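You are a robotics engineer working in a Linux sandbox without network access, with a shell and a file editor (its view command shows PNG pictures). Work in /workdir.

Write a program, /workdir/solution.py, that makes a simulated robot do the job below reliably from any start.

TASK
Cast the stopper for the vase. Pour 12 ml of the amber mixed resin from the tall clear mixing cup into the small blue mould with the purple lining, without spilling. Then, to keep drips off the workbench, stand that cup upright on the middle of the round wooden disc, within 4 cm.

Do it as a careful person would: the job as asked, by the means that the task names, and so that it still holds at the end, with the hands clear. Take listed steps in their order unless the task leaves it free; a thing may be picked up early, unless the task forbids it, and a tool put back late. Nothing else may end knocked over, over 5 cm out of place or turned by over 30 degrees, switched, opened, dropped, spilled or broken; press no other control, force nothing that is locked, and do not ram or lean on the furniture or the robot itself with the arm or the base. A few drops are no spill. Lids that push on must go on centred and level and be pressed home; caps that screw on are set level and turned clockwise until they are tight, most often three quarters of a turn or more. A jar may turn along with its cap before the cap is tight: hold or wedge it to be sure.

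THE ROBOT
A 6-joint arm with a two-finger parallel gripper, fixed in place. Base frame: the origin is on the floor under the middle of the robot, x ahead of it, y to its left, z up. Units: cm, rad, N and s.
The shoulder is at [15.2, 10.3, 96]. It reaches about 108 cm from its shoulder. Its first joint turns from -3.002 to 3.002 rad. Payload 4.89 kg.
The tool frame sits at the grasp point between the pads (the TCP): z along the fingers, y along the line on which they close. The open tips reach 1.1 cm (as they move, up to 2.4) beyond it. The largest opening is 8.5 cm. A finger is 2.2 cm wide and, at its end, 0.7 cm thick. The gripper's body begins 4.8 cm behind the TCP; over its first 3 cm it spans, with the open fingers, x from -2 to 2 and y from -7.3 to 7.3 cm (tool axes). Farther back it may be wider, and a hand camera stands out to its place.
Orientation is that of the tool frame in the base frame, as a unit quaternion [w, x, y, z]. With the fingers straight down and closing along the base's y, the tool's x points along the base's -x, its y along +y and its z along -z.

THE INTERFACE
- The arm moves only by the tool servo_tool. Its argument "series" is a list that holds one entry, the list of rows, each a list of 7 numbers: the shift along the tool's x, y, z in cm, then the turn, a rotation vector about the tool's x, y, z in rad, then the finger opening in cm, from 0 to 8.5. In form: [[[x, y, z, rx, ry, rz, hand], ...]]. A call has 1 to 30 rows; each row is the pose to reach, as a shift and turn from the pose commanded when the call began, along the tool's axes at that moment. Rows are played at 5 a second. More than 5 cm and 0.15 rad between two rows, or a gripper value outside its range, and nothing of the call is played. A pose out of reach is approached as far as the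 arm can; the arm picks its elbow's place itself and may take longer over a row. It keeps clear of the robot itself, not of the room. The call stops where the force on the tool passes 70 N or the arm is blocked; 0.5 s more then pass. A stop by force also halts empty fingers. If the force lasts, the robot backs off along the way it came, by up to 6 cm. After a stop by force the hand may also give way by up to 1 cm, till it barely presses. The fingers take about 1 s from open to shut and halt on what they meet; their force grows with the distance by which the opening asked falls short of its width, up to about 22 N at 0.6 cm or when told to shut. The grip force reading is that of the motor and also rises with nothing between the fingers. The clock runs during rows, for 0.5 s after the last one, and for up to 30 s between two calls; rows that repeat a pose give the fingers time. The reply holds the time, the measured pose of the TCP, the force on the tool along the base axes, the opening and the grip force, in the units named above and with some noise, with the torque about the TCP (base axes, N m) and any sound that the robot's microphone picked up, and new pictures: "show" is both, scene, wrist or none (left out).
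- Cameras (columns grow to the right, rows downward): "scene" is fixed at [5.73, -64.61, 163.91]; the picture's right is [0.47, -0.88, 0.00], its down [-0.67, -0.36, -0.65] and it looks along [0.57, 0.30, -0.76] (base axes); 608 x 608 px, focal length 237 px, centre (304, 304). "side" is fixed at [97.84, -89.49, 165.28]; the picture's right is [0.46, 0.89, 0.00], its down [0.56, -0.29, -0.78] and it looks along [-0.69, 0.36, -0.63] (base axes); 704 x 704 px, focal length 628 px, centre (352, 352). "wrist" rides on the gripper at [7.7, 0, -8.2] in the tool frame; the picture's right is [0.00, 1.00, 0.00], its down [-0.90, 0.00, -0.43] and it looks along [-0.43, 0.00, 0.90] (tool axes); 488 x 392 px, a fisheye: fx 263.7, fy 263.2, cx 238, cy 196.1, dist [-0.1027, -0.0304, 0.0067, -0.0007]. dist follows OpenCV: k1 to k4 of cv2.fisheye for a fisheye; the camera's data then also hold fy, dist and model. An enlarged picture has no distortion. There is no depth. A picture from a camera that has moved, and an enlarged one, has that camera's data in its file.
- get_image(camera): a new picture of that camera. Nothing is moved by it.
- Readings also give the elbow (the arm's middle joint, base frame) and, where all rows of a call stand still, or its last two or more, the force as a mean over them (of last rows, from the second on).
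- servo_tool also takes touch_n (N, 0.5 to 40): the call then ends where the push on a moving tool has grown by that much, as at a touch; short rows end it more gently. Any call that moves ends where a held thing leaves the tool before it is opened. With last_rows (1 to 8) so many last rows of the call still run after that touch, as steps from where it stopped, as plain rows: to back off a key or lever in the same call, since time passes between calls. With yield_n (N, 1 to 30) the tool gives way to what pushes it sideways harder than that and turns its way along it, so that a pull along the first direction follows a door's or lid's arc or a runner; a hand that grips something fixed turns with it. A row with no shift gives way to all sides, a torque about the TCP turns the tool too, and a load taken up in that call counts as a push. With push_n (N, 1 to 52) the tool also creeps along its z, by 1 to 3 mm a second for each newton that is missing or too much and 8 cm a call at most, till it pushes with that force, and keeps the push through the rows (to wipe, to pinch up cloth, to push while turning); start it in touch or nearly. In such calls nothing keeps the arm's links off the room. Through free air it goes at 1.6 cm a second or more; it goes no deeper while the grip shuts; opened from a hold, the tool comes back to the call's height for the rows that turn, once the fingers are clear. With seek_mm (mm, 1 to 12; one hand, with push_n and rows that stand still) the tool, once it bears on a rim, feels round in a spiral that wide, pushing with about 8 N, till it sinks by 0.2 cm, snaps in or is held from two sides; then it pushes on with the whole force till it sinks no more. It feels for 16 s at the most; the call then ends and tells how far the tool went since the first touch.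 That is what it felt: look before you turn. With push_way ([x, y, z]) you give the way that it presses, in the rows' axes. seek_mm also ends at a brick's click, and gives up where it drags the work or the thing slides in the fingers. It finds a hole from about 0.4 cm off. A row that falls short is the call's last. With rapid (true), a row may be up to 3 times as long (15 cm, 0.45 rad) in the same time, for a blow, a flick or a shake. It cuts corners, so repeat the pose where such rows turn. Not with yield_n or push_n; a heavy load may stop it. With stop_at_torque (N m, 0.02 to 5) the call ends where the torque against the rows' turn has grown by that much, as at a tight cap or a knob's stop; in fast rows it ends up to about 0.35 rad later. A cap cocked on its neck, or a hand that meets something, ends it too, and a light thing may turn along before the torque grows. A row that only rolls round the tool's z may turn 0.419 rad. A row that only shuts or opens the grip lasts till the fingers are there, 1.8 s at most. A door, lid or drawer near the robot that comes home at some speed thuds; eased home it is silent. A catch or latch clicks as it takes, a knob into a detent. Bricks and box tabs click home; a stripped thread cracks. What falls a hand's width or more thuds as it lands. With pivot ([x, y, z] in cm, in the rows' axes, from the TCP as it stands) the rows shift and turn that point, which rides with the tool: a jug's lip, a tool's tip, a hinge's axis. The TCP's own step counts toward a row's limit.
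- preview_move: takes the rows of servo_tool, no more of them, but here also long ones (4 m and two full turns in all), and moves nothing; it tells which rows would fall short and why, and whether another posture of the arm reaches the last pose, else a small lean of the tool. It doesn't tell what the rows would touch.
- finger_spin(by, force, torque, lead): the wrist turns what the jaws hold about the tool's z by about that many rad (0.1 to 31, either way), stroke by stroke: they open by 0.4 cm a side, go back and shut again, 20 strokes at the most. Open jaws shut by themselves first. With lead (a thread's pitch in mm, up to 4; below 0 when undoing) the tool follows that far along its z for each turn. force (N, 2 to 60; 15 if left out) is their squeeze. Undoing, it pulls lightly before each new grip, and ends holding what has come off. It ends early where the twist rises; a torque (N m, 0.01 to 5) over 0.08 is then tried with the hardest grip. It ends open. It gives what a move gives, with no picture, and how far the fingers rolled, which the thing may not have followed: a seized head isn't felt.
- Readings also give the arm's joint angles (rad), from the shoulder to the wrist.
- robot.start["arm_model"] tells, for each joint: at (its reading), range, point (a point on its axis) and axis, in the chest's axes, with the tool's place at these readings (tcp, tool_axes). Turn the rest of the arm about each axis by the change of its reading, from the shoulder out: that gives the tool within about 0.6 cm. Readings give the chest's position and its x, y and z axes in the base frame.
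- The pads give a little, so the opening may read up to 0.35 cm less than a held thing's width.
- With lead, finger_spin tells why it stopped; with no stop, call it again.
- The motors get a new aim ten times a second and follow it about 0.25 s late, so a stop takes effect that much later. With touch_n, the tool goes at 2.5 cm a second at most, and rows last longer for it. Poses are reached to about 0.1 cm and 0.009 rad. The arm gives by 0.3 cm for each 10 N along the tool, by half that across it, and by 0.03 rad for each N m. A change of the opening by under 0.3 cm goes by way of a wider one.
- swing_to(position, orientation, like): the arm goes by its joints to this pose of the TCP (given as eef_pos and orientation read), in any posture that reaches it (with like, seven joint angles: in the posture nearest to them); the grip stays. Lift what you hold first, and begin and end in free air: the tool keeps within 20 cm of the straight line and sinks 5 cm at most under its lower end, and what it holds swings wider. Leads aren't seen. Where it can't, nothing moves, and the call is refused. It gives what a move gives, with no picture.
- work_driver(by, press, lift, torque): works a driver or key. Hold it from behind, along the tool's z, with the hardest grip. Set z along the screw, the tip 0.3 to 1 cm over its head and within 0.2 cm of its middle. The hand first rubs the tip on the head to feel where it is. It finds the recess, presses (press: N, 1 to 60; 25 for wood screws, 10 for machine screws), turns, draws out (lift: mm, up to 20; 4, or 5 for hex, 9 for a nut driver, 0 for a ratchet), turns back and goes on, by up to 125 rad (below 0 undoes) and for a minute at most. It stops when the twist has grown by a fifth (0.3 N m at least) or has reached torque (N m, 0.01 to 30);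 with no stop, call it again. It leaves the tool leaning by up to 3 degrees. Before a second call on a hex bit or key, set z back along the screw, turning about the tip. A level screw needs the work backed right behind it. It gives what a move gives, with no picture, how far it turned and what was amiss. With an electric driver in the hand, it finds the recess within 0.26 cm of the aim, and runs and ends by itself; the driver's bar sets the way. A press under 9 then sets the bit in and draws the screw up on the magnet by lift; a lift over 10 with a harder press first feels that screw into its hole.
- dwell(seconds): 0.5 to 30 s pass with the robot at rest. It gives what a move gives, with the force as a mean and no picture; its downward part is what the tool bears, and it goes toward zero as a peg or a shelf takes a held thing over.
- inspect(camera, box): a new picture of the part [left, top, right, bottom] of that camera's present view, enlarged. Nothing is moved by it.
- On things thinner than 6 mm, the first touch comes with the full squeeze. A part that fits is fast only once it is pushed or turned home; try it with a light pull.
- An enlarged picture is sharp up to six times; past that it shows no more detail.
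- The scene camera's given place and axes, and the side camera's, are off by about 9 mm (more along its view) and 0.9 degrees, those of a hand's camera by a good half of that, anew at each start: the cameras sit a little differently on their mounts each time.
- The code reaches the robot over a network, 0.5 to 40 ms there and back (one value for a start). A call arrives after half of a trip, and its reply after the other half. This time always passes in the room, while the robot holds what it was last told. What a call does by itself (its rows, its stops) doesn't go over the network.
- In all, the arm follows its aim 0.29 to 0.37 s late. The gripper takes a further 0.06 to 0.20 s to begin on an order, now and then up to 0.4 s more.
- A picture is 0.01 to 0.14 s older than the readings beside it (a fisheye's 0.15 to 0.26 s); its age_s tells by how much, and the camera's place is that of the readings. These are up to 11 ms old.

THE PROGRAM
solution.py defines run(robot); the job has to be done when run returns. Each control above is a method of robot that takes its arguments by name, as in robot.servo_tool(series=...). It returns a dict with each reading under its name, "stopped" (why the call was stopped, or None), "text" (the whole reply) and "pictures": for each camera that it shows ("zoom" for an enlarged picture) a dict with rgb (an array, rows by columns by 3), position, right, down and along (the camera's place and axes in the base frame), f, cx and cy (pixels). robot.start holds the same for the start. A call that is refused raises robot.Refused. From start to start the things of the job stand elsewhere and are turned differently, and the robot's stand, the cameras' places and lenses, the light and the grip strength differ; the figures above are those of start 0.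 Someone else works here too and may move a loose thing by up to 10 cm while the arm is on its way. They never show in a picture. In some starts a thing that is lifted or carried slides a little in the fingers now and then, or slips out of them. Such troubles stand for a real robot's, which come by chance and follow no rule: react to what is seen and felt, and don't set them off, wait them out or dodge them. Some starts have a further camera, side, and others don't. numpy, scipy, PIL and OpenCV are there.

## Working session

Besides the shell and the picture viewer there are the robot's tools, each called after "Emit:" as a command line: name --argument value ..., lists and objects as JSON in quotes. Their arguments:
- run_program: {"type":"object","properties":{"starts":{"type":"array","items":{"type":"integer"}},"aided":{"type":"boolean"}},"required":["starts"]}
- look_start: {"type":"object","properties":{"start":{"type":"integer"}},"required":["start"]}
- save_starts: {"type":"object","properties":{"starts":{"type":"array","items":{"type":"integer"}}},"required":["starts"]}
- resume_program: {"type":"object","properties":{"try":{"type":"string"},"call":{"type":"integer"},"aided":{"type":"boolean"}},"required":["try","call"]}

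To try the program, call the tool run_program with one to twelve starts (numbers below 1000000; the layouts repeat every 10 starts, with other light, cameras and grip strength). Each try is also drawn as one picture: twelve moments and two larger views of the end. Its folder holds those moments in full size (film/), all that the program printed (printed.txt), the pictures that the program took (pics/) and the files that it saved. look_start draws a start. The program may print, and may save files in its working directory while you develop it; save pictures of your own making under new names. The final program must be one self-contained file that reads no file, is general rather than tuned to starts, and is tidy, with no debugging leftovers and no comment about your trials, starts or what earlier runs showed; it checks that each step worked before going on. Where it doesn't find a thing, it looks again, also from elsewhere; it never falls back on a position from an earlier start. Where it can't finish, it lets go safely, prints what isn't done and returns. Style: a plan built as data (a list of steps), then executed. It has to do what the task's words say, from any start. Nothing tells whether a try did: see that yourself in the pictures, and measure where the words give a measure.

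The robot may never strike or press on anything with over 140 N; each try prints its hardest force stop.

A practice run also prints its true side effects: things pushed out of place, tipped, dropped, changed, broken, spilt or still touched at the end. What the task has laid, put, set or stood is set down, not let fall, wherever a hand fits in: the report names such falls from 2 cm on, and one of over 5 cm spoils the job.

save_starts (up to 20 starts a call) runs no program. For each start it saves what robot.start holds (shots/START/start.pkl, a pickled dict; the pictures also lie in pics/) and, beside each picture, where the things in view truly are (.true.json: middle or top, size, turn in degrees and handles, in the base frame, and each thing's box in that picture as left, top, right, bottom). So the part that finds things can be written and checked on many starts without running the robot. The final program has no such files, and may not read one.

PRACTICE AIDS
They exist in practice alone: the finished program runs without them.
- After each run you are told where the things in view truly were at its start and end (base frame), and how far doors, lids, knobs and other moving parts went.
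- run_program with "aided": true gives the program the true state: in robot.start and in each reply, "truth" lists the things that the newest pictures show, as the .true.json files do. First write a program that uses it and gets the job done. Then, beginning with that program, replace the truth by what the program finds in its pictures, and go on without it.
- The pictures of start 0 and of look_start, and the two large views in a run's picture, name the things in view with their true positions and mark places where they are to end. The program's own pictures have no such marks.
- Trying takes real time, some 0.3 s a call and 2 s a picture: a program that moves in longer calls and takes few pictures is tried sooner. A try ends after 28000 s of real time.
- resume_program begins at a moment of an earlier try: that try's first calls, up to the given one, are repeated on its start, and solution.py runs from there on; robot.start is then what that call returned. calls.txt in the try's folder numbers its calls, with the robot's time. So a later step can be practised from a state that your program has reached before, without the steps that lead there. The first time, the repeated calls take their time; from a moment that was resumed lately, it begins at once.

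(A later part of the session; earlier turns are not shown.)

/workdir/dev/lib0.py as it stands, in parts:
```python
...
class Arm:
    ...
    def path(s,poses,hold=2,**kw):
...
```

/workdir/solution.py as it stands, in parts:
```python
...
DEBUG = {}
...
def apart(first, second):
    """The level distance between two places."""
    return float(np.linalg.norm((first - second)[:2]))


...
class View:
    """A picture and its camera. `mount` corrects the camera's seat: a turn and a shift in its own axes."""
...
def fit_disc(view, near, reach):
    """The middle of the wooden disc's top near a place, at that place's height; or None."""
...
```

```bash
cd /workdir && cat > dev/t_disc.py <<'E'
import sys, pickle, glob, numpy as np, cv2, os
sys.path.insert(0,'/workdir')
import solution as S
DISC={0:(31.2,-82.6),1:(24.7,-79.9),2:(98.7,12.0),3:(25.7,-88.4),4:(26.9,-80.5),5:(95.2,10.7),6:(29.8,-81.6),7:(26.8,-83.1),8:(99.9,14.6),9:(20.1,-89.1)}
if not os.path.exists('dev/discs.pkl'):
    data=[]
    for d in sorted(glob.glob('runs/01[3-9]*/log.pkl')):
        L=pickle.load(open(d,'rb')); d=d[:-8]
        for i,(n,_,kw,o) in enumerate(L['log']):
            p=o.get('pictures',{}).get('wrist'); t=np.array([*DISC[int(d[-1])],91.8])
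            if p is not None and o.get('width',9)<8 and o['eef_pos'][2]>108 and S.apart(np.array(o['eef_pos']),t)<21 and i>40: data.append((d,i,p,L['mount'],t))
    pickle.dump(data,open('dev/discs.pkl','wb'))
data=pickle.load(open('dev/discs.pkl','rb')); ims=[]; ok=0
for d,i,p,m,t in data:
    v=S.View(p,m); S.DEBUG['dq']=[]; f=S.fit_disc(v,t,16); ok+=f is not None
    if f is None or S.apart(f,t)>0.6: print(d,i,'off %.0f'%S.apart(v.eye,t),None if f is None else round(S.apart(f,t),2),[(float(a),b,c) for a,b,c in S.DEBUG['dq']][:2])
    if f is None: ims.append(np.ascontiguousarray(p['rgb'][...,::-1]))
print(ok,len(data))
ims=(ims[-6:]+[np.zeros((392,488,3),np.uint8)]*6)[:6]
cv2.imwrite('pics/a.png',np.vstack([np.hstack(ims[i:i+3]) for i in (0,3)]))
E
python3 dev/t_disc.py
```

```text
runs/013_start29 65 off 1 None [(10.8, 25, 43), (11.7, 16, 96)]
runs/013_start29 69 off 0 None [(10.8, 27, 43), (10.0, 16, 99)]
runs/014_start30 59 off 2 None [(11.1, 15, 94), (11.1, 20, 98)]
runs/014_start30 63 off 3 None [(11.3, 8, 94), (11.0, 14, 95)]
runs/014_start35 57 off 1 None [(11.2, 30, 94), (10.9, 33, 44)]
runs/014_start36 54 off 0 None [(10.5, 29, 92), (11.3, 19, 90)]
runs/014_start36 58 off 1 None [(11.1, 19, 95), (11.4, 23, 94)]
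runs/014_start36 59 off 1 None [(11.0, 18, 92), (11.1, 22, 94)]
runs/014_start37 58 off 1 None [(12.4, 20, 91), (10.9, 31, 47)]
runs/014_start37 62 off 1 None [(11.5, 20, 92), (10.5, 20, 120)]
runs/014_start38 57 off 1 None [(11.1, 24, 92), (11.2, 34, 70)]
runs/015_start34 89 off 1 None [(11.7, 25, 85), (11.2, 20, 110)]
runs/015_start43 59 off 1 None [(11.0, 30, 44), (11.1, 33, 86)]
runs/015_start45 57 off 0 None [(10.8, 29, 79)]
runs/015_start45 61 off 0 None [(11.1, 28, 78)]
runs/015_start46 57 off 0 None [(11.1, 29, 94), (11.3, 19, 94)]
runs/015_start46 58 off 0 None [(11.2, 15, 94), (11.5, 31, 94)]
runs/015_start47 57 off 0 None [(10.1, 17, 86), (11.9, 20, 87)]
runs/015_start47 61 off 0 None [(11.1, 10, 96), (11.2, 25, 90)]
runs/015_start47 62 off 0 None [(11.2, 21, 92), (11.3, 23, 88)]
runs/017_start60 68 off 10 None [(12.1, 29, 99), (10.9, 48, 101)]
runs/017_start60 69 off 10 None [(13.0, 34, 99), (10.9, 48, 101)]
runs/017_start60 72 off 21 None [(10.9, 64, 107), (11.1, 22, 82)]
runs/017_start60 74 off 3 None [(11.1, 28, 95), (11.1, 25, 108)]
runs/017_start61 75 off 0 None [(11.1, 28, 77), (10.7, 17, 91)]
runs/017_start62 70 off 9 None [(11.2, 19, 80), (10.8, 15, 64)]
runs/017_start62 74 off 0 None [(12.3, 23, 80), (10.8, 30, 34)]
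runs/017_start63 76 off 1 None [(11.2, 24, 91), (13.3, 14, 77)]
runs/017_start64 97 off 10 None [(11.2, 33, 92), (11.9, 14, 103)]
runs/017_start65 82 off 0 None [(12.4, 29, 61), (11.3, 12, 83)]
runs/017_start65 86 off 0 None [(10.8, 24, 61)]
runs/017_start66 61 off 10 None [(11.1, 10, 86), (11.2, 18, 71)]
runs/017_start66 65 off 0 None [(11.1, 34, 85), (11.1, 26, 120)]
runs/017_start69 55 off 2 None [(11.6, 31, 95), (11.4, 15, 87)]
runs/017_start69 73 off 1 None [(11.3, 24, 92), (10.7, 19, 71)]
runs/018_start123454 96 off 1 None [(11.2, 22, 101), (10.8, 34, 57)]
runs/018_start123454 100 off 1 None [(10.9, 40, 74), (11.2, 21, 102)]
runs/018_start5074 88 off 1 None [(11.1, 22, 89), (10.9, 31, 38)]
runs/018_start654325 78 off 0 None [(14.1, 23, 85), (11.6, 19, 42)]
runs/018_start654325 82 off 1 None [(11.1, 15, 86), (12.6, 23, 44)]
runs/018_start7076 77 off 1 None [(12.4, 34, 95), (11.5, 24, 96)]
runs/018_start7076 78 off 1 None [(13.1, 24, 96), (10.9, 30, 57)]
runs/018_start7076 82 off 1 None [(11.0, 34, 96), (10.5, 25, 98)]
runs/018_start8077 129 off 1 None [(10.7, 10, 104), (11.2, 22, 89)]
runs/018_start8077 130 off 1 None [(11.3, 37, 82), (11.2, 20, 103)]
runs/018_start8077 133 off 20 None [(10.9, 49, 88), (10.3, 11, 95)]
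runs/018_start8077 137 off 4 None [(11.0, 13, 91), (11.1, 33, 104)]
runs/018_start8077 138 off 4 None [(11.0, 22, 104), (10.8, 10, 91)]
runs/018_start9078 84 off 3 None [(11.1, 27, 61), (11.4, 35, 83)]
63 112
```

View /workdir/pics/a.png

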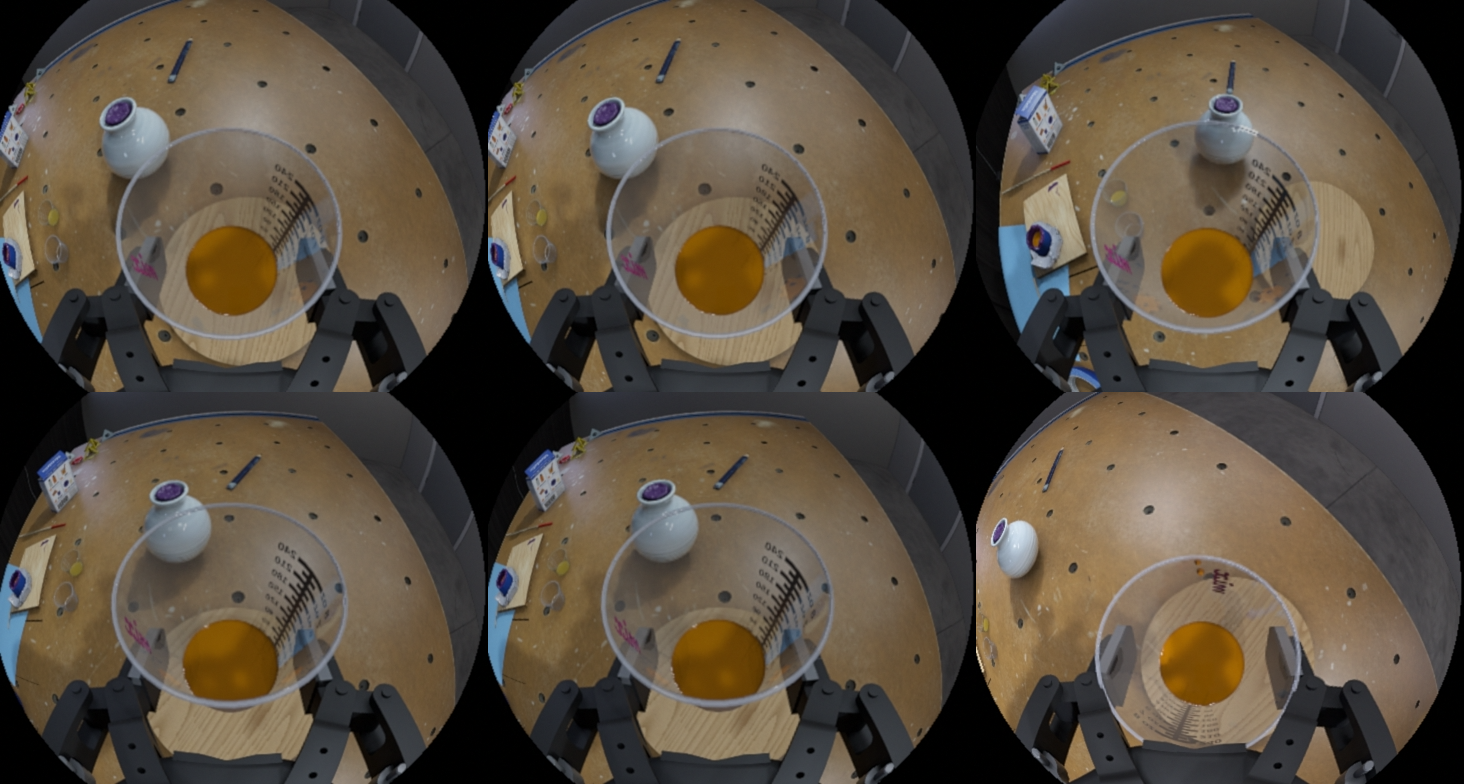

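```bash
cd /workdir && cat dev/build.sh && wc -l dev/p*.py && cat dev/p0_head.py dev/p5_job.py
```

```text
cd /workdir
if [ "$1" = final ]; then cat dev/p[0-5]_*.py | grep -v DEBUG > solution.py; else cat dev/p[0-5]_*.py dev/hook.py $1 > solution.py; fi
python3 -c "import solution" && rm -rf __pycache__; wc -l solution.py
   70 dev/p0_head.py
  172 dev/p1_camera.py
  180 dev/p2_cup.py
  116 dev/p3_find.py
  139 dev/p4_arm.py
  439 dev/p5_job.py
 1116 total
"""Casts the stopper: pours 12 ml of resin from the mixing cup into the mould, then stands the cup on the disc.

The cup is held at a slant, so that the hand's camera looks along its axis. The outlines of its rim and of the
resin then give the cup's seat in the fingers and the ml that it holds, and the pour is steered by those.
Lengths are in cm and angles in rad; places are in the base frame unless said otherwise.
"""
import itertools
from contextlib import suppress
from dataclasses import dataclass, replace
from typing import Callable

import cv2
import numpy as np
from scipy import ndimage
from scipy.optimize import brentq, least_squares
from scipy.spatial.transform import Rotation

UP = np.array([0.0, 0.0, 1.0])
DEGREE = np.pi / 180

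# The job
DOSE = 12.0                     # ml
DOSE_SLACK = 0.5                # a pour that is short by more ml is topped up
OFF_MIDDLE = 2.5                # a cup farther than this from the disc's middle is stood anew
MOST_TROUBLES = 8

# The sizes of the things
BENCH_HEIGHT = 90.0
RIM_RADIUS = 3.75
RIM_HEIGHT = 9.42
MOUTH_RADIUS = 3.61
CUP_TAPER = 0.095
CUP_DEPTH = 9.37
RESIN_HEIGHT = 1.4
MOULD_RADIUS = 2.4
MOULD_HEIGHT = 5.0
DISC_RADIUS = 11.0
DISC_HEIGHT = 1.8

# The grip and the moves; heights count from the bench
OPEN = 8.5
GRIP_OPENING = 6.45
GRIP_DEPTH = 2.8                # under the rim
GRIP_PITCH = 45 * DEGREE
LEAST_SQUEEZE = 0.25
CARRY_HEIGHT = 15.0             # of the cup's foot
CLEAR_HEIGHT = 19.0             # of the empty fingers
HOVER_HEIGHT = 30.0             # of the hand's camera before it comes down on the cup
WRIST_HEIGHT = 20.0             # that keeps the wrist's housing above the things on the bench
ELBOW_ROOM = 15.0               # behind the first joint
REACH = 112.0

# The pour
GAUGE_TILT = 50 * DEGREE
SURE_SHARE = 0.88               # of what is missing is poured before it is measured again
LIP_SHORT = 0.2                 # of the mould's middle
RUNNING_HEAD = 0.06             # of the resin over the lip when it begins to run
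ML_PER_MISREAD_TILT = 80.0
RUNS_BACK = 0.7                 # ml that are out of sight while the resin runs, but stay in the cup

# The pictures
WIDEST_RAY = 1.3
RIM_SAMPLES = 120
DEBUG = {}


class Trouble(Exception):
    """A step did not work."""


# ---------------------------------------------------------------- the job

def lip_height(tilt):
    """How high over the mould the lip of a cup at this tilt keeps the cup's wall and foot clear."""
    return np.interp(tilt / DEGREE, [20, 45, 50, 60, 65], [18.5, 16, 7, 4, 1.9])


def trend(readings, ahead):
    """The value that the last few readings point to, so many readings ahead."""
    last = (readings[:1] * 4 + readings)[-5:]
    return np.polyval(np.polyfit(np.arange(-4, 1), last, 1), ahead)


class Job:
    """What is known of the things, and the steps that work on them."""

    def __init__(self, robot):
        self.robot, self.arm = robot, Arm(robot)
        self.eye = (robot.start["pictures"]["wrist"]["position"] - self.arm.place) @ self.arm.axes
        self.mount, self.bench, self.trued = np.zeros(6), BENCH_HEIGHT, False
        self.pictures, self.amber_spots, self.mould_sights = [], [], []
        self.mould = None       # the middle of its top
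        self.disc = None        # the middle of its top
        self.cup = None         # as it was last seen
        self.held = None        # the cup in the tool's frame, while it is gripped
        self.home = None        # where it was picked up
        self.full = None        # its ml before any had run out
        self.poured = 0.0

    # ------------------------------------------------------------ choosing headings

    def pick_heading(self, place, poses_at, swing=0.0, crowding=lambda heading: 0.0):
        """The heading for work at a place that is easiest and least crowded, of those whose poses are in reach."""
        far = np.clip((apart(place, self.arm.hub) - 70) / 20, 0, 1)
        bearing = self.arm.bearing(place)
        easy = bearing + (50 * DEGREE + swing) * (1 - far) + 25 * DEGREE * far

        def cost(heading):
            wrist = min(self.arm.wrist(*pose)[2] for pose in poses_at(heading)) - self.bench
            return abs(heading - easy) + crowding(heading) + 0.6 * max(WRIST_HEIGHT + 1.5 - wrist, 0)

        for heading in sorted(bearing + np.arange(10, 131, 10) * DEGREE, key=cost):
            if self.arm.can_follow(poses_at(heading)):
                return heading
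        raise Trouble("a place is out of the arm's reach")

    def crowding(self, place):
        """A measure, by heading, of how much of the room that the hand needs round a cup no picture shows empty."""
        x, y, z = np.meshgrid(np.arange(-12, 2.1, 0.7), np.arange(-8.4, 8.5, 0.7), [7.0, 9.0, 11.3])
        needed = (np.hypot(x, y) > 4.2) & (z > 1 - x) & (np.abs(y) < 6.5 + 0.4 * np.abs(x))
        hand = np.stack([x, y, z], -1)[needed][None]
        views = [View(picture, self.mount) for picture in self.pictures[-5:]]
        bare = [wooden(view.rgb).astype(np.float32) for view in views]

        def crowding(heading):
            points = at_height(place, self.bench) + hand @ cup_axes(heading).T
            sights = [view.from_above(points, wood) for view, wood in zip(views, bare)]
            empty = np.any([(wood > 0.5) & seen for wood, seen in sights], axis=0)
            return np.sqrt((~empty & (sum(seen for _, seen in sights) > 1)).sum()) / 2

        return crowding

    # ------------------------------------------------------------ looking

    def view(self):
        """What the hand's camera shows from where the arm stands."""
        return View(self.arm.picture or self.robot.get_image(camera="wrist")["pictures"]["wrist"], self.mount)

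    def close_up(self):
        """An enlarged view of the cup."""
        box = self.view().box_around(self.cup.rim_points(around(24), wider=0.5))
        return View(self.robot.inspect(camera="wrist", box=box)["pictures"]["zoom"], self.mount)

    def look_from(self, place, height, pitch, **preferences):
        """Takes the empty hand's camera to this height over the bench at a place, and looks."""
        def way(heading):
            spot = at_height(place, self.bench + height) - tool_axes(heading, pitch) @ self.eye
            return self.arm.way_round(spot, heading, pitch)

        self.arm.rise_to(self.bench + CLEAR_HEIGHT)
        heading = self.pick_heading(place, lambda h: list(map(way(h), np.linspace(0.1, 1, 10))), **preferences)
        self.arm.glide(way(heading), 4.0, 0.13)
        self.pictures.append(self.arm.picture)
        return self.view()

    def spots_in(self, view):
        """The places at which a view shows the mould, the disc and anything amber, as three lists."""
        def grid(height):
            return level_grid(self.arm.hub, REACH, 0.35, self.bench + height)

        disc = fit_disc(view, at_height(self.arm.hub, self.bench + DISC_HEIGHT), REACH)
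        return (mould_spots(view, grid(MOULD_HEIGHT))[:1], [] if disc is None else [disc],
                resin_spots(view, grid(RESIN_HEIGHT))[:3])

    def surveys(self):
        """What the hand's camera shows from one place over the bench after another, the likeliest first."""
        views = [View(picture) for picture in self.robot.start["pictures"].values()]
        grid = level_grid(self.arm.hub, REACH, 1.0, self.bench)
        bench = np.any([wooden(top) & seen for top, seen in (view.from_above(grid) for view in views)], axis=0)
        radius = np.linalg.norm((grid - self.arm.hub)[..., :2], axis=2)
        places = grid[(share(bench, 10) > 0.5) & (radius > 42) & (radius < 64)]
        moulds, discs, _ = (sum(kind, []) for kind in zip(*map(self.spots_in, views)))
        middle = np.mean((moulds[:1] or [self.arm.place]) * 2 + discs[:1], axis=0)
        while len(places):
            place = places[np.linalg.norm((places - middle)[:, :2], axis=1).argmin()]
            places = places[np.linalg.norm(places - place, axis=1) > 22]
            with suppress(Trouble):
                yield self.spots_in(self.look_from(place, 45, 65 * DEGREE, swing=-12 * DEGREE))

    def sight_mould(self, reach):
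        """Adds what is in view to the estimate of the mould's top. Tells whether the mould is in view."""
        view = self.view()
        found = fit_mould(view, self.mould, reach)
        if found is None:
            return False
        if apart(found[0], self.mould) > 1.0:
            self.mould_sights = []
        self.mould_sights.append((view.eye, *found))

        def misses(top):
            off = [(top[2] - self.bench - MOULD_HEIGHT) / 0.4]
            for eye, middle, radius in self.mould_sights:
                scale, blur = (top[2] - eye[2]) / (middle[2] - eye[2]), 0.007 * np.linalg.norm(middle - eye)
                off += [*(eye + (middle - eye) * scale - top)[:2] / blur, (radius * scale - MOULD_RADIUS) / blur]
            return off

        self.mould = least_squares(misses, found[0]).x
        return True

    def sight_disc(self, reach):
        """Takes the disc's place from what is in view. Tells whether the disc is in view."""
        found = fit_disc(self.view(), at_height(self.disc, self.bench + DISC_HEIGHT), reach)
        self.disc = self.disc if found is None else found
        return found is not None

    def sight_cup(self, near, reach):
        """Looks down on an upright cup with resin in it near a place. Tells whether one is in view."""
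        view = self.view()
        for spot in resin_spots(view, level_grid(near, reach + 4, 0.25, self.support(near) + RESIN_HEIGHT))[:2]:
            guess = Cup(at_height(spot, self.support(spot) + RIM_HEIGHT), cup_axes(self.arm.heading), spot[2])
            cup = fit_cup(view, guess, 1.5, standing_on=self.support(spot))
            if cup:
                self.cup = cup
                return True
        return False

    def support(self, place):
        """The height of what bears a cup that stands here."""
        return self.bench + DISC_HEIGHT * (apart(place, self.disc) < DISC_RADIUS)

    # ------------------------------------------------------------ the cup in the hand

    def note_seat(self):
        arm = self.arm
        self.held = replace(self.cup, rim=(self.cup.rim - arm.place) @ arm.axes, axes=arm.axes.T @ self.cup.axes)

    def watch_cup(self):
        """Takes up any slack in the grip and looks at the cup's seat and resin. Tells whether they could be seen."""
        arm = self.arm
        while arm.squeeze < LEAST_SQUEEZE and arm.opening > GRIP_OPENING - 1:
            arm.set_fingers(arm.opening - 0.31)
        if arm.squeeze < LEAST_SQUEEZE:
            raise Trouble("the cup is not in the fingers")
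        guess = replace(self.held, rim=arm.place + arm.axes @ self.held.rim, axes=arm.axes @ self.held.axes)
        guess, view = guess.holding(self.cup.volume()), self.view()
        fits = (fit_cup(view, guess, reach) for reach in (1.8, 0.0, 3.5))
        seen = next((cup for cup in fits if cup and abs(cup.volume() - guess.volume()) < 8), None)
        self.cup = seen or guess
        self.note_seat()
        if not seen: DEBUG.get('note', print)('UNSEEN', DEBUG['q'])
        return seen is not None

    def seated_well(self):
        """Whether the fingers still hold the cup across its middle, far enough under its rim to pour."""
        ahead, _, height = -self.held.rim @ self.held.axes
        lean = np.arccos(min(self.held.axes[:, 2] @ tool_axes(0, GRIP_PITCH)[2], 1))
        return abs(ahead) < 1.5 and 1.3 < -height < 4.8 and lean < 16 * DEGREE

    def upright(self, place, heading, lift=0.0):
        """The tool's pose that has the cup's foot `lift` over a place, as upright as the wrist's height allows there."""
        for lean in np.arange(9) * DEGREE:
            axes = cup_axes(heading, lean) @ self.held.axes.T
            if self.arm.wrist(place - axes @ self.held.foot, axes)[2] > self.bench + WRIST_HEIGHT:
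                break
        return place + lift * UP - axes @ self.held.foot, axes

    def tipped(self, heading, tilt):
        """The tool's pose that has the cup at a tilt with its lip over the mould."""
        axes = cup_axes(heading, tilt) @ self.held.axes.T
        return self.mould + lip_height(tilt) * UP - LIP_SHORT * level(heading) - axes @ self.held.lip, axes

    def carry(self, pose, **options):
        """Moves the held cup. Tells whether it is seen in the fingers afterwards."""
        if self.arm.move(*pose, pivot=self.held.lip, **options):
            raise Trouble("the cup met something on its way")
        return self.watch_cup()

    def approach(self, pose, heading, offsets, sight):
        """Carries the cup to a pose, with one offset after another, till `sight` finds the thing that it goes to."""
        for offset in offsets:
            place, axes = pose(heading)
            place = place + cup_axes(heading) @ offset
            if self.arm.can_follow([(place, axes)]):
                self.carry((place, axes))
                if sight(16):
                    return
        raise Trouble("the place for the cup is not to be seen")

    def tip(self, heading, tilt, **options):
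        """Tips the cup over the mould, and sees that the mould is under its lip and the grip fit for pouring."""
        if not self.carry(self.tipped(heading, tilt), **options):
            raise Trouble("the cup is not to be seen in the fingers")
        if not self.sight_mould(12) or apart(self.cup.lip, self.mould) > 2.5:
            raise Trouble("the mould is not under the cup's lip")
        if not self.seated_well():
            raise Trouble("the cup has slid too far in the fingers")

    def gauge(self, heading):
        """Measures what has been poured, with the resin at rest and well back from the lip."""
        for _ in range(3):
            self.tip(heading, GAUGE_TILT, rest=5)
            cup = fit_cup(self.close_up(), self.cup)
            if cup and abs(cup.tilt - GAUGE_TILT) < 2.5 * DEGREE and abs(cup.volume() - self.cup.volume()) < 2.5:
                self.cup, self.full = cup, self.full or cup.volume()
                self.poured = self.full - cup.volume()
                self.note_seat()
                return
        raise Trouble("the resin in the cup cannot be measured")

    def trickle(self, heading, wanted):
        """Tips the cup little by little, till about `wanted` ml have run out or the cup or the mould shifts."""
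        arm, seat, readings, running = self.arm, self.held, [], False

        def nudge(degrees, **options):
            axes = turn(level(heading + np.pi / 2) * degrees * DEGREE) @ arm.axes
            spout = self.mould + lip_height(self.cup.tilt + degrees * DEGREE) * UP - LIP_SHORT * level(heading)
            arm.move(spout - axes @ self.held.lip, axes, self.held.lip, **options)

        seen = self.carry(self.tipped(heading, self.cup.brimming_tilt() - 2 * DEGREE))
        while seen and len(readings) < 80 and not slid(seat, self.held) and lined(self.view(), self.mould):
            readings.append(self.cup.volume() + ML_PER_MISREAD_TILT * self.held.axes[:, 2] @ seat.axes[:, 0])
            if not running:
                before, running = np.median(readings[-6:]), self.cup.head > RUNNING_HEAD
            to_go = wanted + RUNS_BACK - before + trend(readings, 0.5)
            DEBUG.get('note', print)('  run' if running else '  dry', readings[-1], before, to_go)
            if running and to_go < 0:
                break
            step = np.interp(to_go, [3, 6], [0.1, 0.25]) if running else 0.25
            nudge(np.interp(self.cup.head, [-0.5, -0.15, 0.24, 0.32, 1.0], [1.5, step, step, 0.0, -4.5]))
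            seen = self.watch_cup()
        nudge(-8, rest=5, show="none")

    def hovering(self, place, heading):
        return self.upright(at_height(place, self.bench + CARRY_HEIGHT), heading)

    def heading_to_stand(self, place):
        return self.pick_heading(place, lambda h: [self.hovering(place, h), self.upright(place, h)],
                                 crowding=self.crowding(place))

    def set_down(self, place, heading):
        """Lowers the cup till it stands on a place under it, lets go and lifts the hand off it."""
        arm = self.arm
        for _ in range(4):
            seat = self.held
            self.carry(self.upright(place, heading, 1.8), touch=6.0)
            if slid(seat, self.held):
                continue
            touched = arm.move(*self.upright(place, heading, -1.2), pace=0.3, touch=2.5, show="none")
            DEBUG.get('note', print)('touch', touched, (arm.place + arm.axes @ self.held.foot) - place, arm.wrist(arm.place, arm.axes))
            if touched and (arm.place + arm.axes @ self.held.foot)[2] < place[2] + 0.9:
                self.let_go()
                return
        raise Trouble("the cup did not come to stand")

    def let_go(self):
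        arm = self.arm
        arm.set_fingers(OPEN)
        self.amber_spots.insert(0, at_height(arm.place, self.bench + RESIN_HEIGHT))
        self.held = self.cup = None
        if self.sight_cup(arm.place, 3):
            aside = np.clip((self.cup.rim - arm.place) @ arm.axes[:, 1], -0.6, 0.6)
            arm.move(arm.place + aside * arm.axes[:, 1], show="none")
        arm.move(arm.place + 8 * UP, pace=1.5)

    def recover(self, for_good=False):
        """Rights and lifts a held cup, sets it down if it needs a new grip or the job ends, and clears the hand."""
        arm = self.arm
        if self.held and arm.squeeze < 0.1:
            self.let_go()
        if self.held:
            lip, axes = arm.place + arm.axes @ self.held.lip, cup_axes(arm.heading) @ self.held.axes.T
            self.carry((at_height(lip, self.bench + CARRY_HEIGHT + RIM_HEIGHT) - axes @ self.held.lip, axes))
        for place in [self.disc, self.home] if self.poured > 0.5 else [self.home, self.disc]:
            if self.held and (for_good or not (self.dosed() or self.seated_well())):
                with suppress(Trouble):
                    arm.rise_to(self.bench + CARRY_HEIGHT + RIM_HEIGHT - GRIP_DEPTH)
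                    heading = self.heading_to_stand(place)
                    self.carry(self.hovering(place, heading))
                    self.set_down(place, heading)
        arm.rise_to(self.bench + CLEAR_HEIGHT)

    # ------------------------------------------------------------ the steps

    def find_mould_and_disc(self):
        for moulds, discs, ambers in self.surveys():
            self.amber_spots += ambers
            self.disc = (discs + [self.disc])[0]
            if moulds and not self.mould_sights:
                self.mould = moulds[0]
                self.look_from(self.mould, 29, 75 * DEGREE, swing=40 * DEGREE)
                self.sight_mould(14)
            if self.mould_sights and self.disc is not None:
                return

    def find_cup(self):
        """Looks straight down on amber spots in turn, till one of them proves to be the cup."""
        tried = []
        for spots in itertools.chain([self.amber_spots[:3]], (ambers for _, _, ambers in self.surveys())):
            while spots := [spot for spot in spots if all(apart(spot, other) > 3 for other in tried)]:
                tried.append(spots[0])
                with suppress(Trouble):
                    view = self.look_from(spots[0], 32, 80 * DEGREE, swing=62 * DEGREE)
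                    if self.sight_cup(spots[0], 12):
                        return
                    spots = resin_spots(view, level_grid(spots[0], 18, 0.3, self.bench + RESIN_HEIGHT))[:1] + spots

    def true_camera(self):
        self.look_from(self.cup.rim, HOVER_HEIGHT, GRIP_PITCH, crowding=self.crowding(self.cup.rim))
        mount, bench, agreeing = calibrate(self.pictures[-4:])
        if agreeing < 30:
            self.cup = None
            raise Trouble("the pictures of the bench do not agree")
        self.mount, self.bench, self.trued = mount, bench, True

    def pick_up(self):
        """Comes down round the cup in stages, with a look at each, grips it lightly and lifts it."""
        arm, self.amber_spots = self.arm, [self.cup.foot] + self.amber_spots
        if apart(self.cup.rim, arm.place) > 1.5 or angle_between(arm.axes, tool_axes(arm.heading, GRIP_PITCH)) > 0.05:
            self.look_from(self.cup.rim, HOVER_HEIGHT, GRIP_PITCH, crowding=self.crowding(self.cup.rim))
        grasp = self.cup.rim - GRIP_DEPTH * UP
        heading = self.pick_heading(grasp, lambda h: [(grasp + z * UP, tool_axes(h, GRIP_PITCH)) for z in (15, 0)],
                                    crowding=self.crowding(grasp))
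        axes = tool_axes(heading, GRIP_PITCH)
        if angle_between(arm.axes, axes) > 0.05:
            arm.move(arm.place, axes)
        for height, leeway, touch in ((5.5, 2.0, None), (0.4, 1.0, 4.0), (0.0, 0.8, None)):
            self.cup = None
            if not self.sight_cup(arm.place, 12) or apart(self.cup.rim, arm.place) > leeway:
                raise Trouble("the cup is not where it was")
            grasp = self.cup.rim - GRIP_DEPTH * UP
            if touch and apart(grasp, arm.place) > 0.2:
                arm.move(at_height(grasp, arm.place[2]), show="none")
            if arm.move(grasp + height * UP, axes, pace=2.0, touch=touch):
                raise Trouble("the fingers met something on their way round the cup")
        self.home = self.cup.foot
        self.note_seat()
        arm.set_fingers(GRIP_OPENING)
        self.watch_cup()
        self.carry((arm.place + 1.2 * UP, axes))
        self.carry((grasp + CARRY_HEIGHT * UP, axes))

    def pour(self):
        def heading_to_pour():
            tilts = np.array([20, 45, 50, 65, 82]) * DEGREE
            return self.pick_heading(self.mould, lambda h: [self.tipped(h, tilt) for tilt in tilts])

        self.approach(lambda h: self.tipped(h, 45 * DEGREE), heading_to_pour(),
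                      ([0, 0, 0], [-7, 0, 2], [7, 0, 2], [0, 8, 6]), self.sight_mould)
        self.mould_sights, heading = self.mould_sights[-1:], heading_to_pour()
        if apart(self.tipped(heading, 45 * DEGREE)[0], self.arm.place) > 2:
            self.tip(heading, 45 * DEGREE)
        self.gauge(heading)
        for _ in range(6):
            DEBUG.get('note', print)('gauge', self.poured, self.mould)
            if self.dosed():
                break
            self.tip(heading, self.cup.brimming_tilt() - 9 * DEGREE)
            self.trickle(heading, SURE_SHARE * (DOSE - self.poured))
            self.gauge(heading)
        self.carry(self.tipped(heading, 20 * DEGREE))

    def stand_on_disc(self):
        heading = self.heading_to_stand(self.disc)
        self.approach(lambda h: self.hovering(self.disc, h), heading,
                      ([0, 0, 0], [-16, 0, 0], [-8, 16, 6], [-8, -16, 6]), self.sight_disc)
        if apart(self.cup.foot, self.disc) > OFF_MIDDLE:
            heading = self.heading_to_stand(self.disc)
            self.carry(self.hovering(self.disc, heading))
        self.set_down(self.disc, heading)
        if self.sight_cup(self.disc, 6):
            self.cup = fit_cup(self.close_up(), self.cup, standing_on=self.disc[2]) or self.cup
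        self.arm.move(self.arm.place + 9 * UP - 14 * level(heading))
        self.sight_disc(12)

    def dosed(self):
        return self.poured > DOSE - DOSE_SLACK

    def finished(self):
        return bool(self.dosed() and self.cup and not self.held and apart(self.cup.foot, self.disc) < OFF_MIDDLE)


# ---------------------------------------------------------------- the plan

@dataclass
class Step:
    words: str
    act: Callable[[Job], None]
    holds: Callable[[Job], bool]


PLAN = [
    Step("find the mould and the disc", Job.find_mould_and_disc, lambda job: job.mould_sights and job.disc is not None),
    Step("find the cup with the resin", Job.find_cup, lambda job: job.cup),
    Step("true up the hand's camera", Job.true_camera, lambda job: job.trued),
    Step("pick up the cup", Job.pick_up, lambda job: job.held or job.finished()),
    Step("pour 12 ml into the mould", Job.pour, Job.dosed),
    Step("stand the cup on the middle of the disc", Job.stand_on_disc, Job.finished),
]


def run(robot):
    """Does the first step of the plan that doesn't hold, till all hold or there has been too much trouble."""
    job, troubles = Job(robot), 0
    while (left := [step for step in PLAN if not step.holds(job)]) and troubles < MOST_TROUBLES:
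        try:
            left[0].act(job)
            DEBUG.get('note', print)(left[0].words)
            if not left[0].holds(job):
                raise Trouble("its check failed")
        except (Trouble, robot.Refused) as trouble:
            print(f"Trouble with '{left[0].words}': {trouble}")
            DEBUG.get('note', print)('TROUBLE', trouble)
            troubles += 1
            with suppress(Trouble, robot.Refused):
                job.recover(for_good=troubles == MOST_TROUBLES)
    if left:
        print("Not done: " + "; ".join(step.words for step in left))
    else:
        print(f"Poured {job.poured:.1f} ml; the cup stands {apart(job.cup.foot, job.disc):.1f} cm from the disc's middle.")
```

```bash
cd /workdir && cat dev/p4_arm.py dev/p1_camera.py
```

```text
# ---------------------------------------------------------------- the arm

def cup_axes(heading, tilt=0.0):
    """The axes of a cup that is tipped toward a heading."""
    return turn(UP * heading) @ turn([0, tilt, 0])


def tool_axes(heading, pitch):
    """The axes of a tool that points toward a heading, `pitch` below level, and closes on a level line."""
    return cup_axes(heading, pitch) @ np.array([[0.0, 0, 1], [0, -1, 0], [1, 0, 0]])


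def angle_between(axes, other):
    return Rotation.from_matrix(axes.T @ other).magnitude()


class Arm:
    """Smooth moves in the base frame. A pose is a place and axes; a way gives a pose for each t from 0 to 1."""

    def __init__(self, robot):
        self.robot = robot
        self.opening = OPEN
        start = robot.start
        points, axes, tcp = (np.array(start["arm_model"][key], float) for key in ("point", "axis", "tcp"))
        self.hub = start["chest position"] + points[0] @ start["chest axes"]
        self.wrist_links = np.abs([(tcp - points[5]) @ axes[6], (points[6] - points[5]) @ axes[5],
                                   (points[5] - points[0]) @ axes[1]])
        self.long_links = np.linalg.norm(np.cross([points[3] - points[1], points[4] - points[3]], axes[1]), axis=1)
        self.read(start)

    def read(self, reply):
        w, x, y, z = reply["orientation"]
        self.axes = Rotation.from_quat([x, y, z, w]).as_matrix()
        self.place = np.array(reply["eef_pos"], float)
        self.width = reply["width"]
        self.picture = reply.get("pictures", {}).get("wrist")

    @property
    def heading(self):
        return float(np.arctan2(self.axes[0, 1], -self.axes[1, 1]))

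    @property
    def squeeze(self):
        """How far something between the fingers keeps them from the opening asked."""
        return self.width - self.opening

    def bearing(self, place):
        return float(np.arctan2(place[1] - self.hub[1], place[0] - self.hub[0]))

    def wrist(self, place, axes):
        """Where the forearm ends when the tool has this pose."""
        behind, inward, sideways = self.wrist_links
        knuckle = place - behind * axes[:, 2]
        left = level(self.bearing(knuckle) + np.arccos(min(sideways / apart(knuckle, self.hub), 1)))
        return knuckle - inward * unit(np.cross(axes[:, 2], left)) - sideways * left

    def elbow_back(self, place, axes):
        """How far the elbow stands out behind the first joint when the tool has this pose."""
        (upper, fore), span = self.long_links, self.wrist(place, axes) - self.hub
        length = np.linalg.norm(span)
        bend = np.arccos(np.clip((upper ** 2 + length ** 2 - fore ** 2) / (2 * upper * length), -1, 1))
        return -upper * np.cos(np.arcsin(span[2] / length) + bend)

    def rows(self, poses):
        """Poses as rows from the present one, with turns that run on past half a circle."""
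        rows, twist = [], np.zeros(3)
        for place, axes in poses:
            last, twist = twist, Rotation.from_matrix(self.axes.T @ axes).as_rotvec()
            if np.linalg.norm(twist - last) > 1.3 * np.pi:
                twist = twist - 2 * np.pi * unit(twist)
            rows.append([*((place - self.place) @ self.axes).tolist(), *twist.tolist(), float(self.opening)])
        return rows

    def can_follow(self, poses):
        """Whether these poses are in reach, with the elbow kept out of the room behind the robot."""
        room = max(ELBOW_ROOM, self.elbow_back(self.place, self.axes) + 1)
        return (all(self.elbow_back(*pose) < room for pose in poses)
                and "would fall short" not in self.robot.preview_move(series=[self.rows(poses)]))

    def play(self, poses, rest=2, show="wrist", touch=None):
        """Goes through poses, one a row. Tells whether a touch ended the move; falling short is trouble."""
        options = {"touch_n": touch} if touch else {}
        reply = self.robot.servo_tool(series=[self.rows(poses + poses[-1:] * rest)], show=show, **options)
        self.read(reply)
        touched = bool(touch and reply["stopped"])
        if not touched and np.linalg.norm(self.place - poses[-1][0]) > 1.0:
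            raise Trouble(reply["stopped"] or "the arm fell short of its aim")
        return touched

    def glide(self, way, pace, turn_pace, show="wrist", **options):
        """Follows a way, easing in and out, at up to these cm and rad a row."""
        probes = [way(t) for t in np.linspace(0, 1, 11)]
        rows = 1 + 15 * max(max(np.linalg.norm(b[0] - a[0]) / pace, angle_between(a[1], b[1]) / turn_pace)
                            for a, b in zip(probes, probes[1:]))
        legs = int(np.ceil(rows / 25))
        ramp = np.linspace(0, 1, int(round(rows / legs)) + 1)[1:]
        return any(self.play([way((leg + t) / legs) for t in ramp ** 2 * (3 - 2 * ramp)],
                             show=show if leg == legs - 1 else "none", **options) for leg in range(legs))

    def move(self, place, axes=None, pivot=(0, 0, 0), pace=2.5, **options):
        """Goes to a pose so that the pivot, a point in the tool's frame, moves in a straight line."""
        first_axes, last_axes = self.axes, self.axes if axes is None else axes
        first, last = self.place + first_axes @ pivot, place + last_axes @ pivot
        twist = Rotation.from_matrix(last_axes @ first_axes.T).as_rotvec()

        def way(t):
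            now = turn(twist * t) @ first_axes
            return first + (last - first) * t - now @ pivot, now

        return self.glide(way, pace, 0.08, **options)

    def way_round(self, place, heading, pitch):
        """A way round the arm's first joint to a pose, on which the wrist keeps within its range."""
        def polar(place, heading, pitch):
            bearing = self.bearing(place)
            swing = (heading - bearing + 0.2) % (2 * np.pi) - 0.2
            return np.array([bearing, apart(place, self.hub), place[2], swing, pitch])

        fingers = self.axes[:, 2]
        first = polar(self.place, self.heading, np.arctan2(-fingers[2], fingers @ level(self.heading)))
        last = polar(place, heading, pitch)
        roll = Rotation.from_matrix(tool_axes(self.heading, first[4]).T @ self.axes).as_rotvec()

        def way(t):
            bearing, radius, z, swing, pitch = first + (last - first) * t
            return (at_height(self.hub + radius * level(bearing), z),
                    tool_axes(bearing + swing, pitch) @ turn(roll * (1 - t)))

        return way

    def rise_to(self, z):
        if self.place[2] < z - 1:
            self.move(at_height(self.place, z), show="none")

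    def set_fingers(self, opening):
        self.opening = opening
        self.play([(self.place, self.axes)])


# ---------------------------------------------------------------- pictures

def unit(v):
    return v / np.linalg.norm(v, axis=-1, keepdims=True)


def level(angle):
    """Level unit vector(s) at this angle from the base's x."""
    return np.stack([np.cos(angle), np.sin(angle), np.zeros_like(angle, dtype=float)], -1)


def turn(rotvec):
    return Rotation.from_rotvec(rotvec).as_matrix()


def apart(first, second):
    """The level distance between two places."""
    return float(np.linalg.norm((first - second)[:2]))


def at_height(place, z):
    return np.array([place[0], place[1], z])


def around(count):
    return np.arange(count) * 2 * np.pi / count


def sample(image, uv):
    uv = np.asarray(uv, np.float32)
    return cv2.remap(image, uv[..., 0], uv[..., 1], cv2.INTER_LINEAR, borderMode=cv2.BORDER_REPLICATE)


def vertex(left, middle, right):
    """Where a parabola through three equally spaced values peaks, from the middle one."""
    return np.clip(0.5 * (left - right) / np.minimum(left - 2 * middle + right, -1e-9), -0.5, 0.5)


def row_peaks(scores, offsets):
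    """The offset and the height of each row's best score."""
    rows = np.arange(len(scores))
    best = np.clip(scores.argmax(1), 1, len(offsets) - 2)
    shift = vertex(scores[rows, best - 1], scores[rows, best], scores[rows, best + 1])
    return offsets[best] + shift * (offsets[1] - offsets[0]), scores[rows, best]


class View:
    """A picture and its camera. `mount` corrects the camera's seat: a turn and a shift in its own axes."""

    def __init__(self, picture, mount=np.zeros(6)):
        self.picture = picture
        self.rgb = np.asarray(picture["rgb"], np.float32)
        axes = np.column_stack([picture["right"], picture["down"], picture["along"]])
        axes = Rotation.from_matrix(axes).as_matrix()
        self.axes = axes @ turn(mount[:3])
        self.eye = np.asarray(picture["position"], float) + axes @ mount[3:]
        self.focal = np.array([picture["f"], picture.get("fy", picture["f"])])
        self.fisheye = picture.get("model") == "fisheye"
        self.centre = np.array([picture["cx"], picture["cy"]]) + (0.5 if self.fisheye else -0.5)
        self.dist = np.append(picture.get("dist", []), np.zeros(5))

    def bend(self, angle):
        """Distance from the picture's centre, in focal lengths, of a ray at this angle to the axis."""
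        k = self.dist
        if self.fisheye:
            s = angle * angle
            return angle * (1 + s * (k[0] + s * (k[1] + s * (k[2] + s * k[3]))))
        slope = np.tan(np.minimum(angle, 1.5))
        s = np.minimum(slope * slope, 4.0)
        return slope * (1 + s * (k[0] + s * (k[1] + s * k[4])))

    def project(self, points):
        local = (points - self.eye) @ self.axes
        off_axis = np.hypot(local[..., 0], local[..., 1]) + 1e-9
        angle = np.arctan2(off_axis, local[..., 2])
        radius = np.where(angle < WIDEST_RAY, self.bend(angle), 20.0)
        return self.centre + self.focal * local[..., :2] * (radius / off_axis)[..., None]

    def rays(self, uv):
        flat = (np.asarray(uv, float) - self.centre) / self.focal
        radius = np.linalg.norm(flat, axis=-1, keepdims=True) + 1e-9
        angles = np.linspace(0, WIDEST_RAY, 600)
        angle = np.interp(radius, self.bend(angles), angles)
        return np.concatenate([flat / radius * np.sin(angle), np.cos(angle)], -1) @ self.axes.T

    def on_level(self, uv, z):
        ray = self.rays(uv)
        return self.eye + ray * ((z - self.eye[2]) / np.minimum(ray[..., 2:], -1e-3))

    def shows(self, uv):
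        """Whether these pixels show the room: inside the picture and not on the gripper."""
        u, v = uv[..., 0], uv[..., 1]
        inside = (u > 1) & (v > 1) & (u < self.rgb.shape[1] - 2) & (v < self.rgb.shape[0] - 2)
        if not self.fisheye:
            return inside
        x, y = np.abs(u - self.centre[0]) / self.focal[0], (v - self.centre[1]) / self.focal[1]
        gripper = (y > 0.58) | ((y > 0.14) & (x > 0.24) & (x < 0.52)) | ((y > 0.32) & (x > 0.24))
        return inside & (np.hypot(x, y) < 0.88) & ~gripper

    def box_around(self, points):
        """The box in this picture whose enlargement just holds these points."""
        local = (points - self.eye) @ self.axes
        (left, top), (right, bottom) = (bound(local[:, :2] / local[:, 2:], axis=0) for bound in (np.min, np.max))
        corners = np.array([[left, top, 1], [right, top, 1], [left, bottom, 1], [right, bottom, 1]])
        u, v = np.clip(self.project(self.eye + corners @ self.axes.T), 0, self.rgb.shape[1::-1]).T
        return [int(u[::2].max()), int(v[:2].max()), int(u[1::2].min()), int(v[2:].min())]

    def from_above(self, grid, image=None):
        """The picture as it falls on a level grid of points, and where it covers that grid."""
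        uv = self.project(grid)
        return sample(self.rgb if image is None else image, uv), self.shows(uv)


def level_grid(middle, half, step, z):
    ticks = np.arange(-half, half + step / 2, step)
    x, y = np.meshgrid(middle[0] + ticks, middle[1] + ticks)
    return np.stack([x, y, np.full_like(x, z)], -1)


def wooden(rgb):
    """Pixels with the brown of the bench or of other wood."""
    red, green, blue = np.moveaxis(cv2.GaussianBlur(rgb, (0, 0), 0.8), -1, 0)
    return (red > 55) & (green > 0.6 * red) & (green < 0.97 * red) & (blue > 0.18 * red) & (blue < 0.86 * red)


def bench_matches(first, second, bench_z, search):
    """Pixels of two views that show the same specks on the bench."""
    step, patch = 0.12, 11
    reach = patch + int(search / step)
    grid = level_grid((first.eye + second.eye) / 2, 36, step, bench_z)
    tops, shared = [], True
    for view in (first, second):
        top, seen = view.from_above(grid, np.log(view.rgb.mean(2) + 20))
        tops.append(cv2.GaussianBlur(top, (0, 0), 1.0) - cv2.GaussianBlur(top, (0, 0), 6.0))
        bare = view.from_above(grid, wooden(view.rgb).astype(np.float32))[0] > 0.5
        bare = ndimage.binary_closing(bare, iterations=4)
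        shared = shared & seen & bare & (unit(grid - view.eye)[..., 2] < -0.5)
    shared = cv2.erode(shared.astype(np.uint8), np.ones((2 * patch + 1,) * 2, np.uint8))
    shared[:reach] = shared[-reach:] = shared[:, :reach] = shared[:, -reach:] = 0
    specks = cv2.goodFeaturesToTrack(np.clip(tops[0], -0.12, 0.12), 350, 0.01, 12, mask=shared, blockSize=7)
    here, there = [], []
    for u, v in [] if specks is None else specks[:, 0].astype(int):
        fit = cv2.matchTemplate(tops[1][v - reach:v + reach + 1, u - reach:u + reach + 1],
                                tops[0][v - patch:v + patch + 1, u - patch:u + patch + 1], cv2.TM_CCOEFF_NORMED)
        row, col = np.unravel_index(fit.argmax(), fit.shape)
        if fit[row, col] > 0.7 and 0 < row < len(fit) - 1 and 0 < col < len(fit) - 1:
            shift = np.array([col + vertex(*fit[row, col - 1:col + 2]), row + vertex(*fit[row - 1:row + 2, col])])
            here.append(grid[v, u])
            there.append(grid[v, u] + np.append((shift - reach + patch) * step, 0))
    return first.project(np.reshape(here, (-1, 3))), second.project(np.reshape(there, (-1, 3)))


def calibrate(pictures):
    """The hand camera's seat and the bench's height that make its pictures agree, and how many specks agree."""
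    state = np.zeros(7)
    spread = np.array([0.01, 0.01, 0.01, 0.5, 0.5, 0.5, 0.05])
    for search, scales in ((3.0, (8.0, 2.0, 0.7)), (0.6, (0.7, 0.35))):
        views = [View(picture, state[:6]) for picture in pictures]
        pairs = [(i, j, *bench_matches(views[i], views[j], BENCH_HEIGHT + state[6], search))
                 for i, j in itertools.combinations(range(len(views)), 2)]

        def misses(guess):
            seated = [View(picture, guess[:6]) for picture in pictures]
            return np.concatenate([seated[i].project(seated[j].on_level(b, BENCH_HEIGHT + guess[6])) - a
                                   for i, j, a, b in pairs])

        for scale in scales:
            state = least_squares(lambda guess: np.append(misses(guess) / scale, guess / spread / 2), state,
                                  loss="cauchy", x_scale=spread, max_nfev=15).x
    return state[:6], BENCH_HEIGHT + state[6], int((np.linalg.norm(misses(state), axis=1) < 0.7).sum())
```

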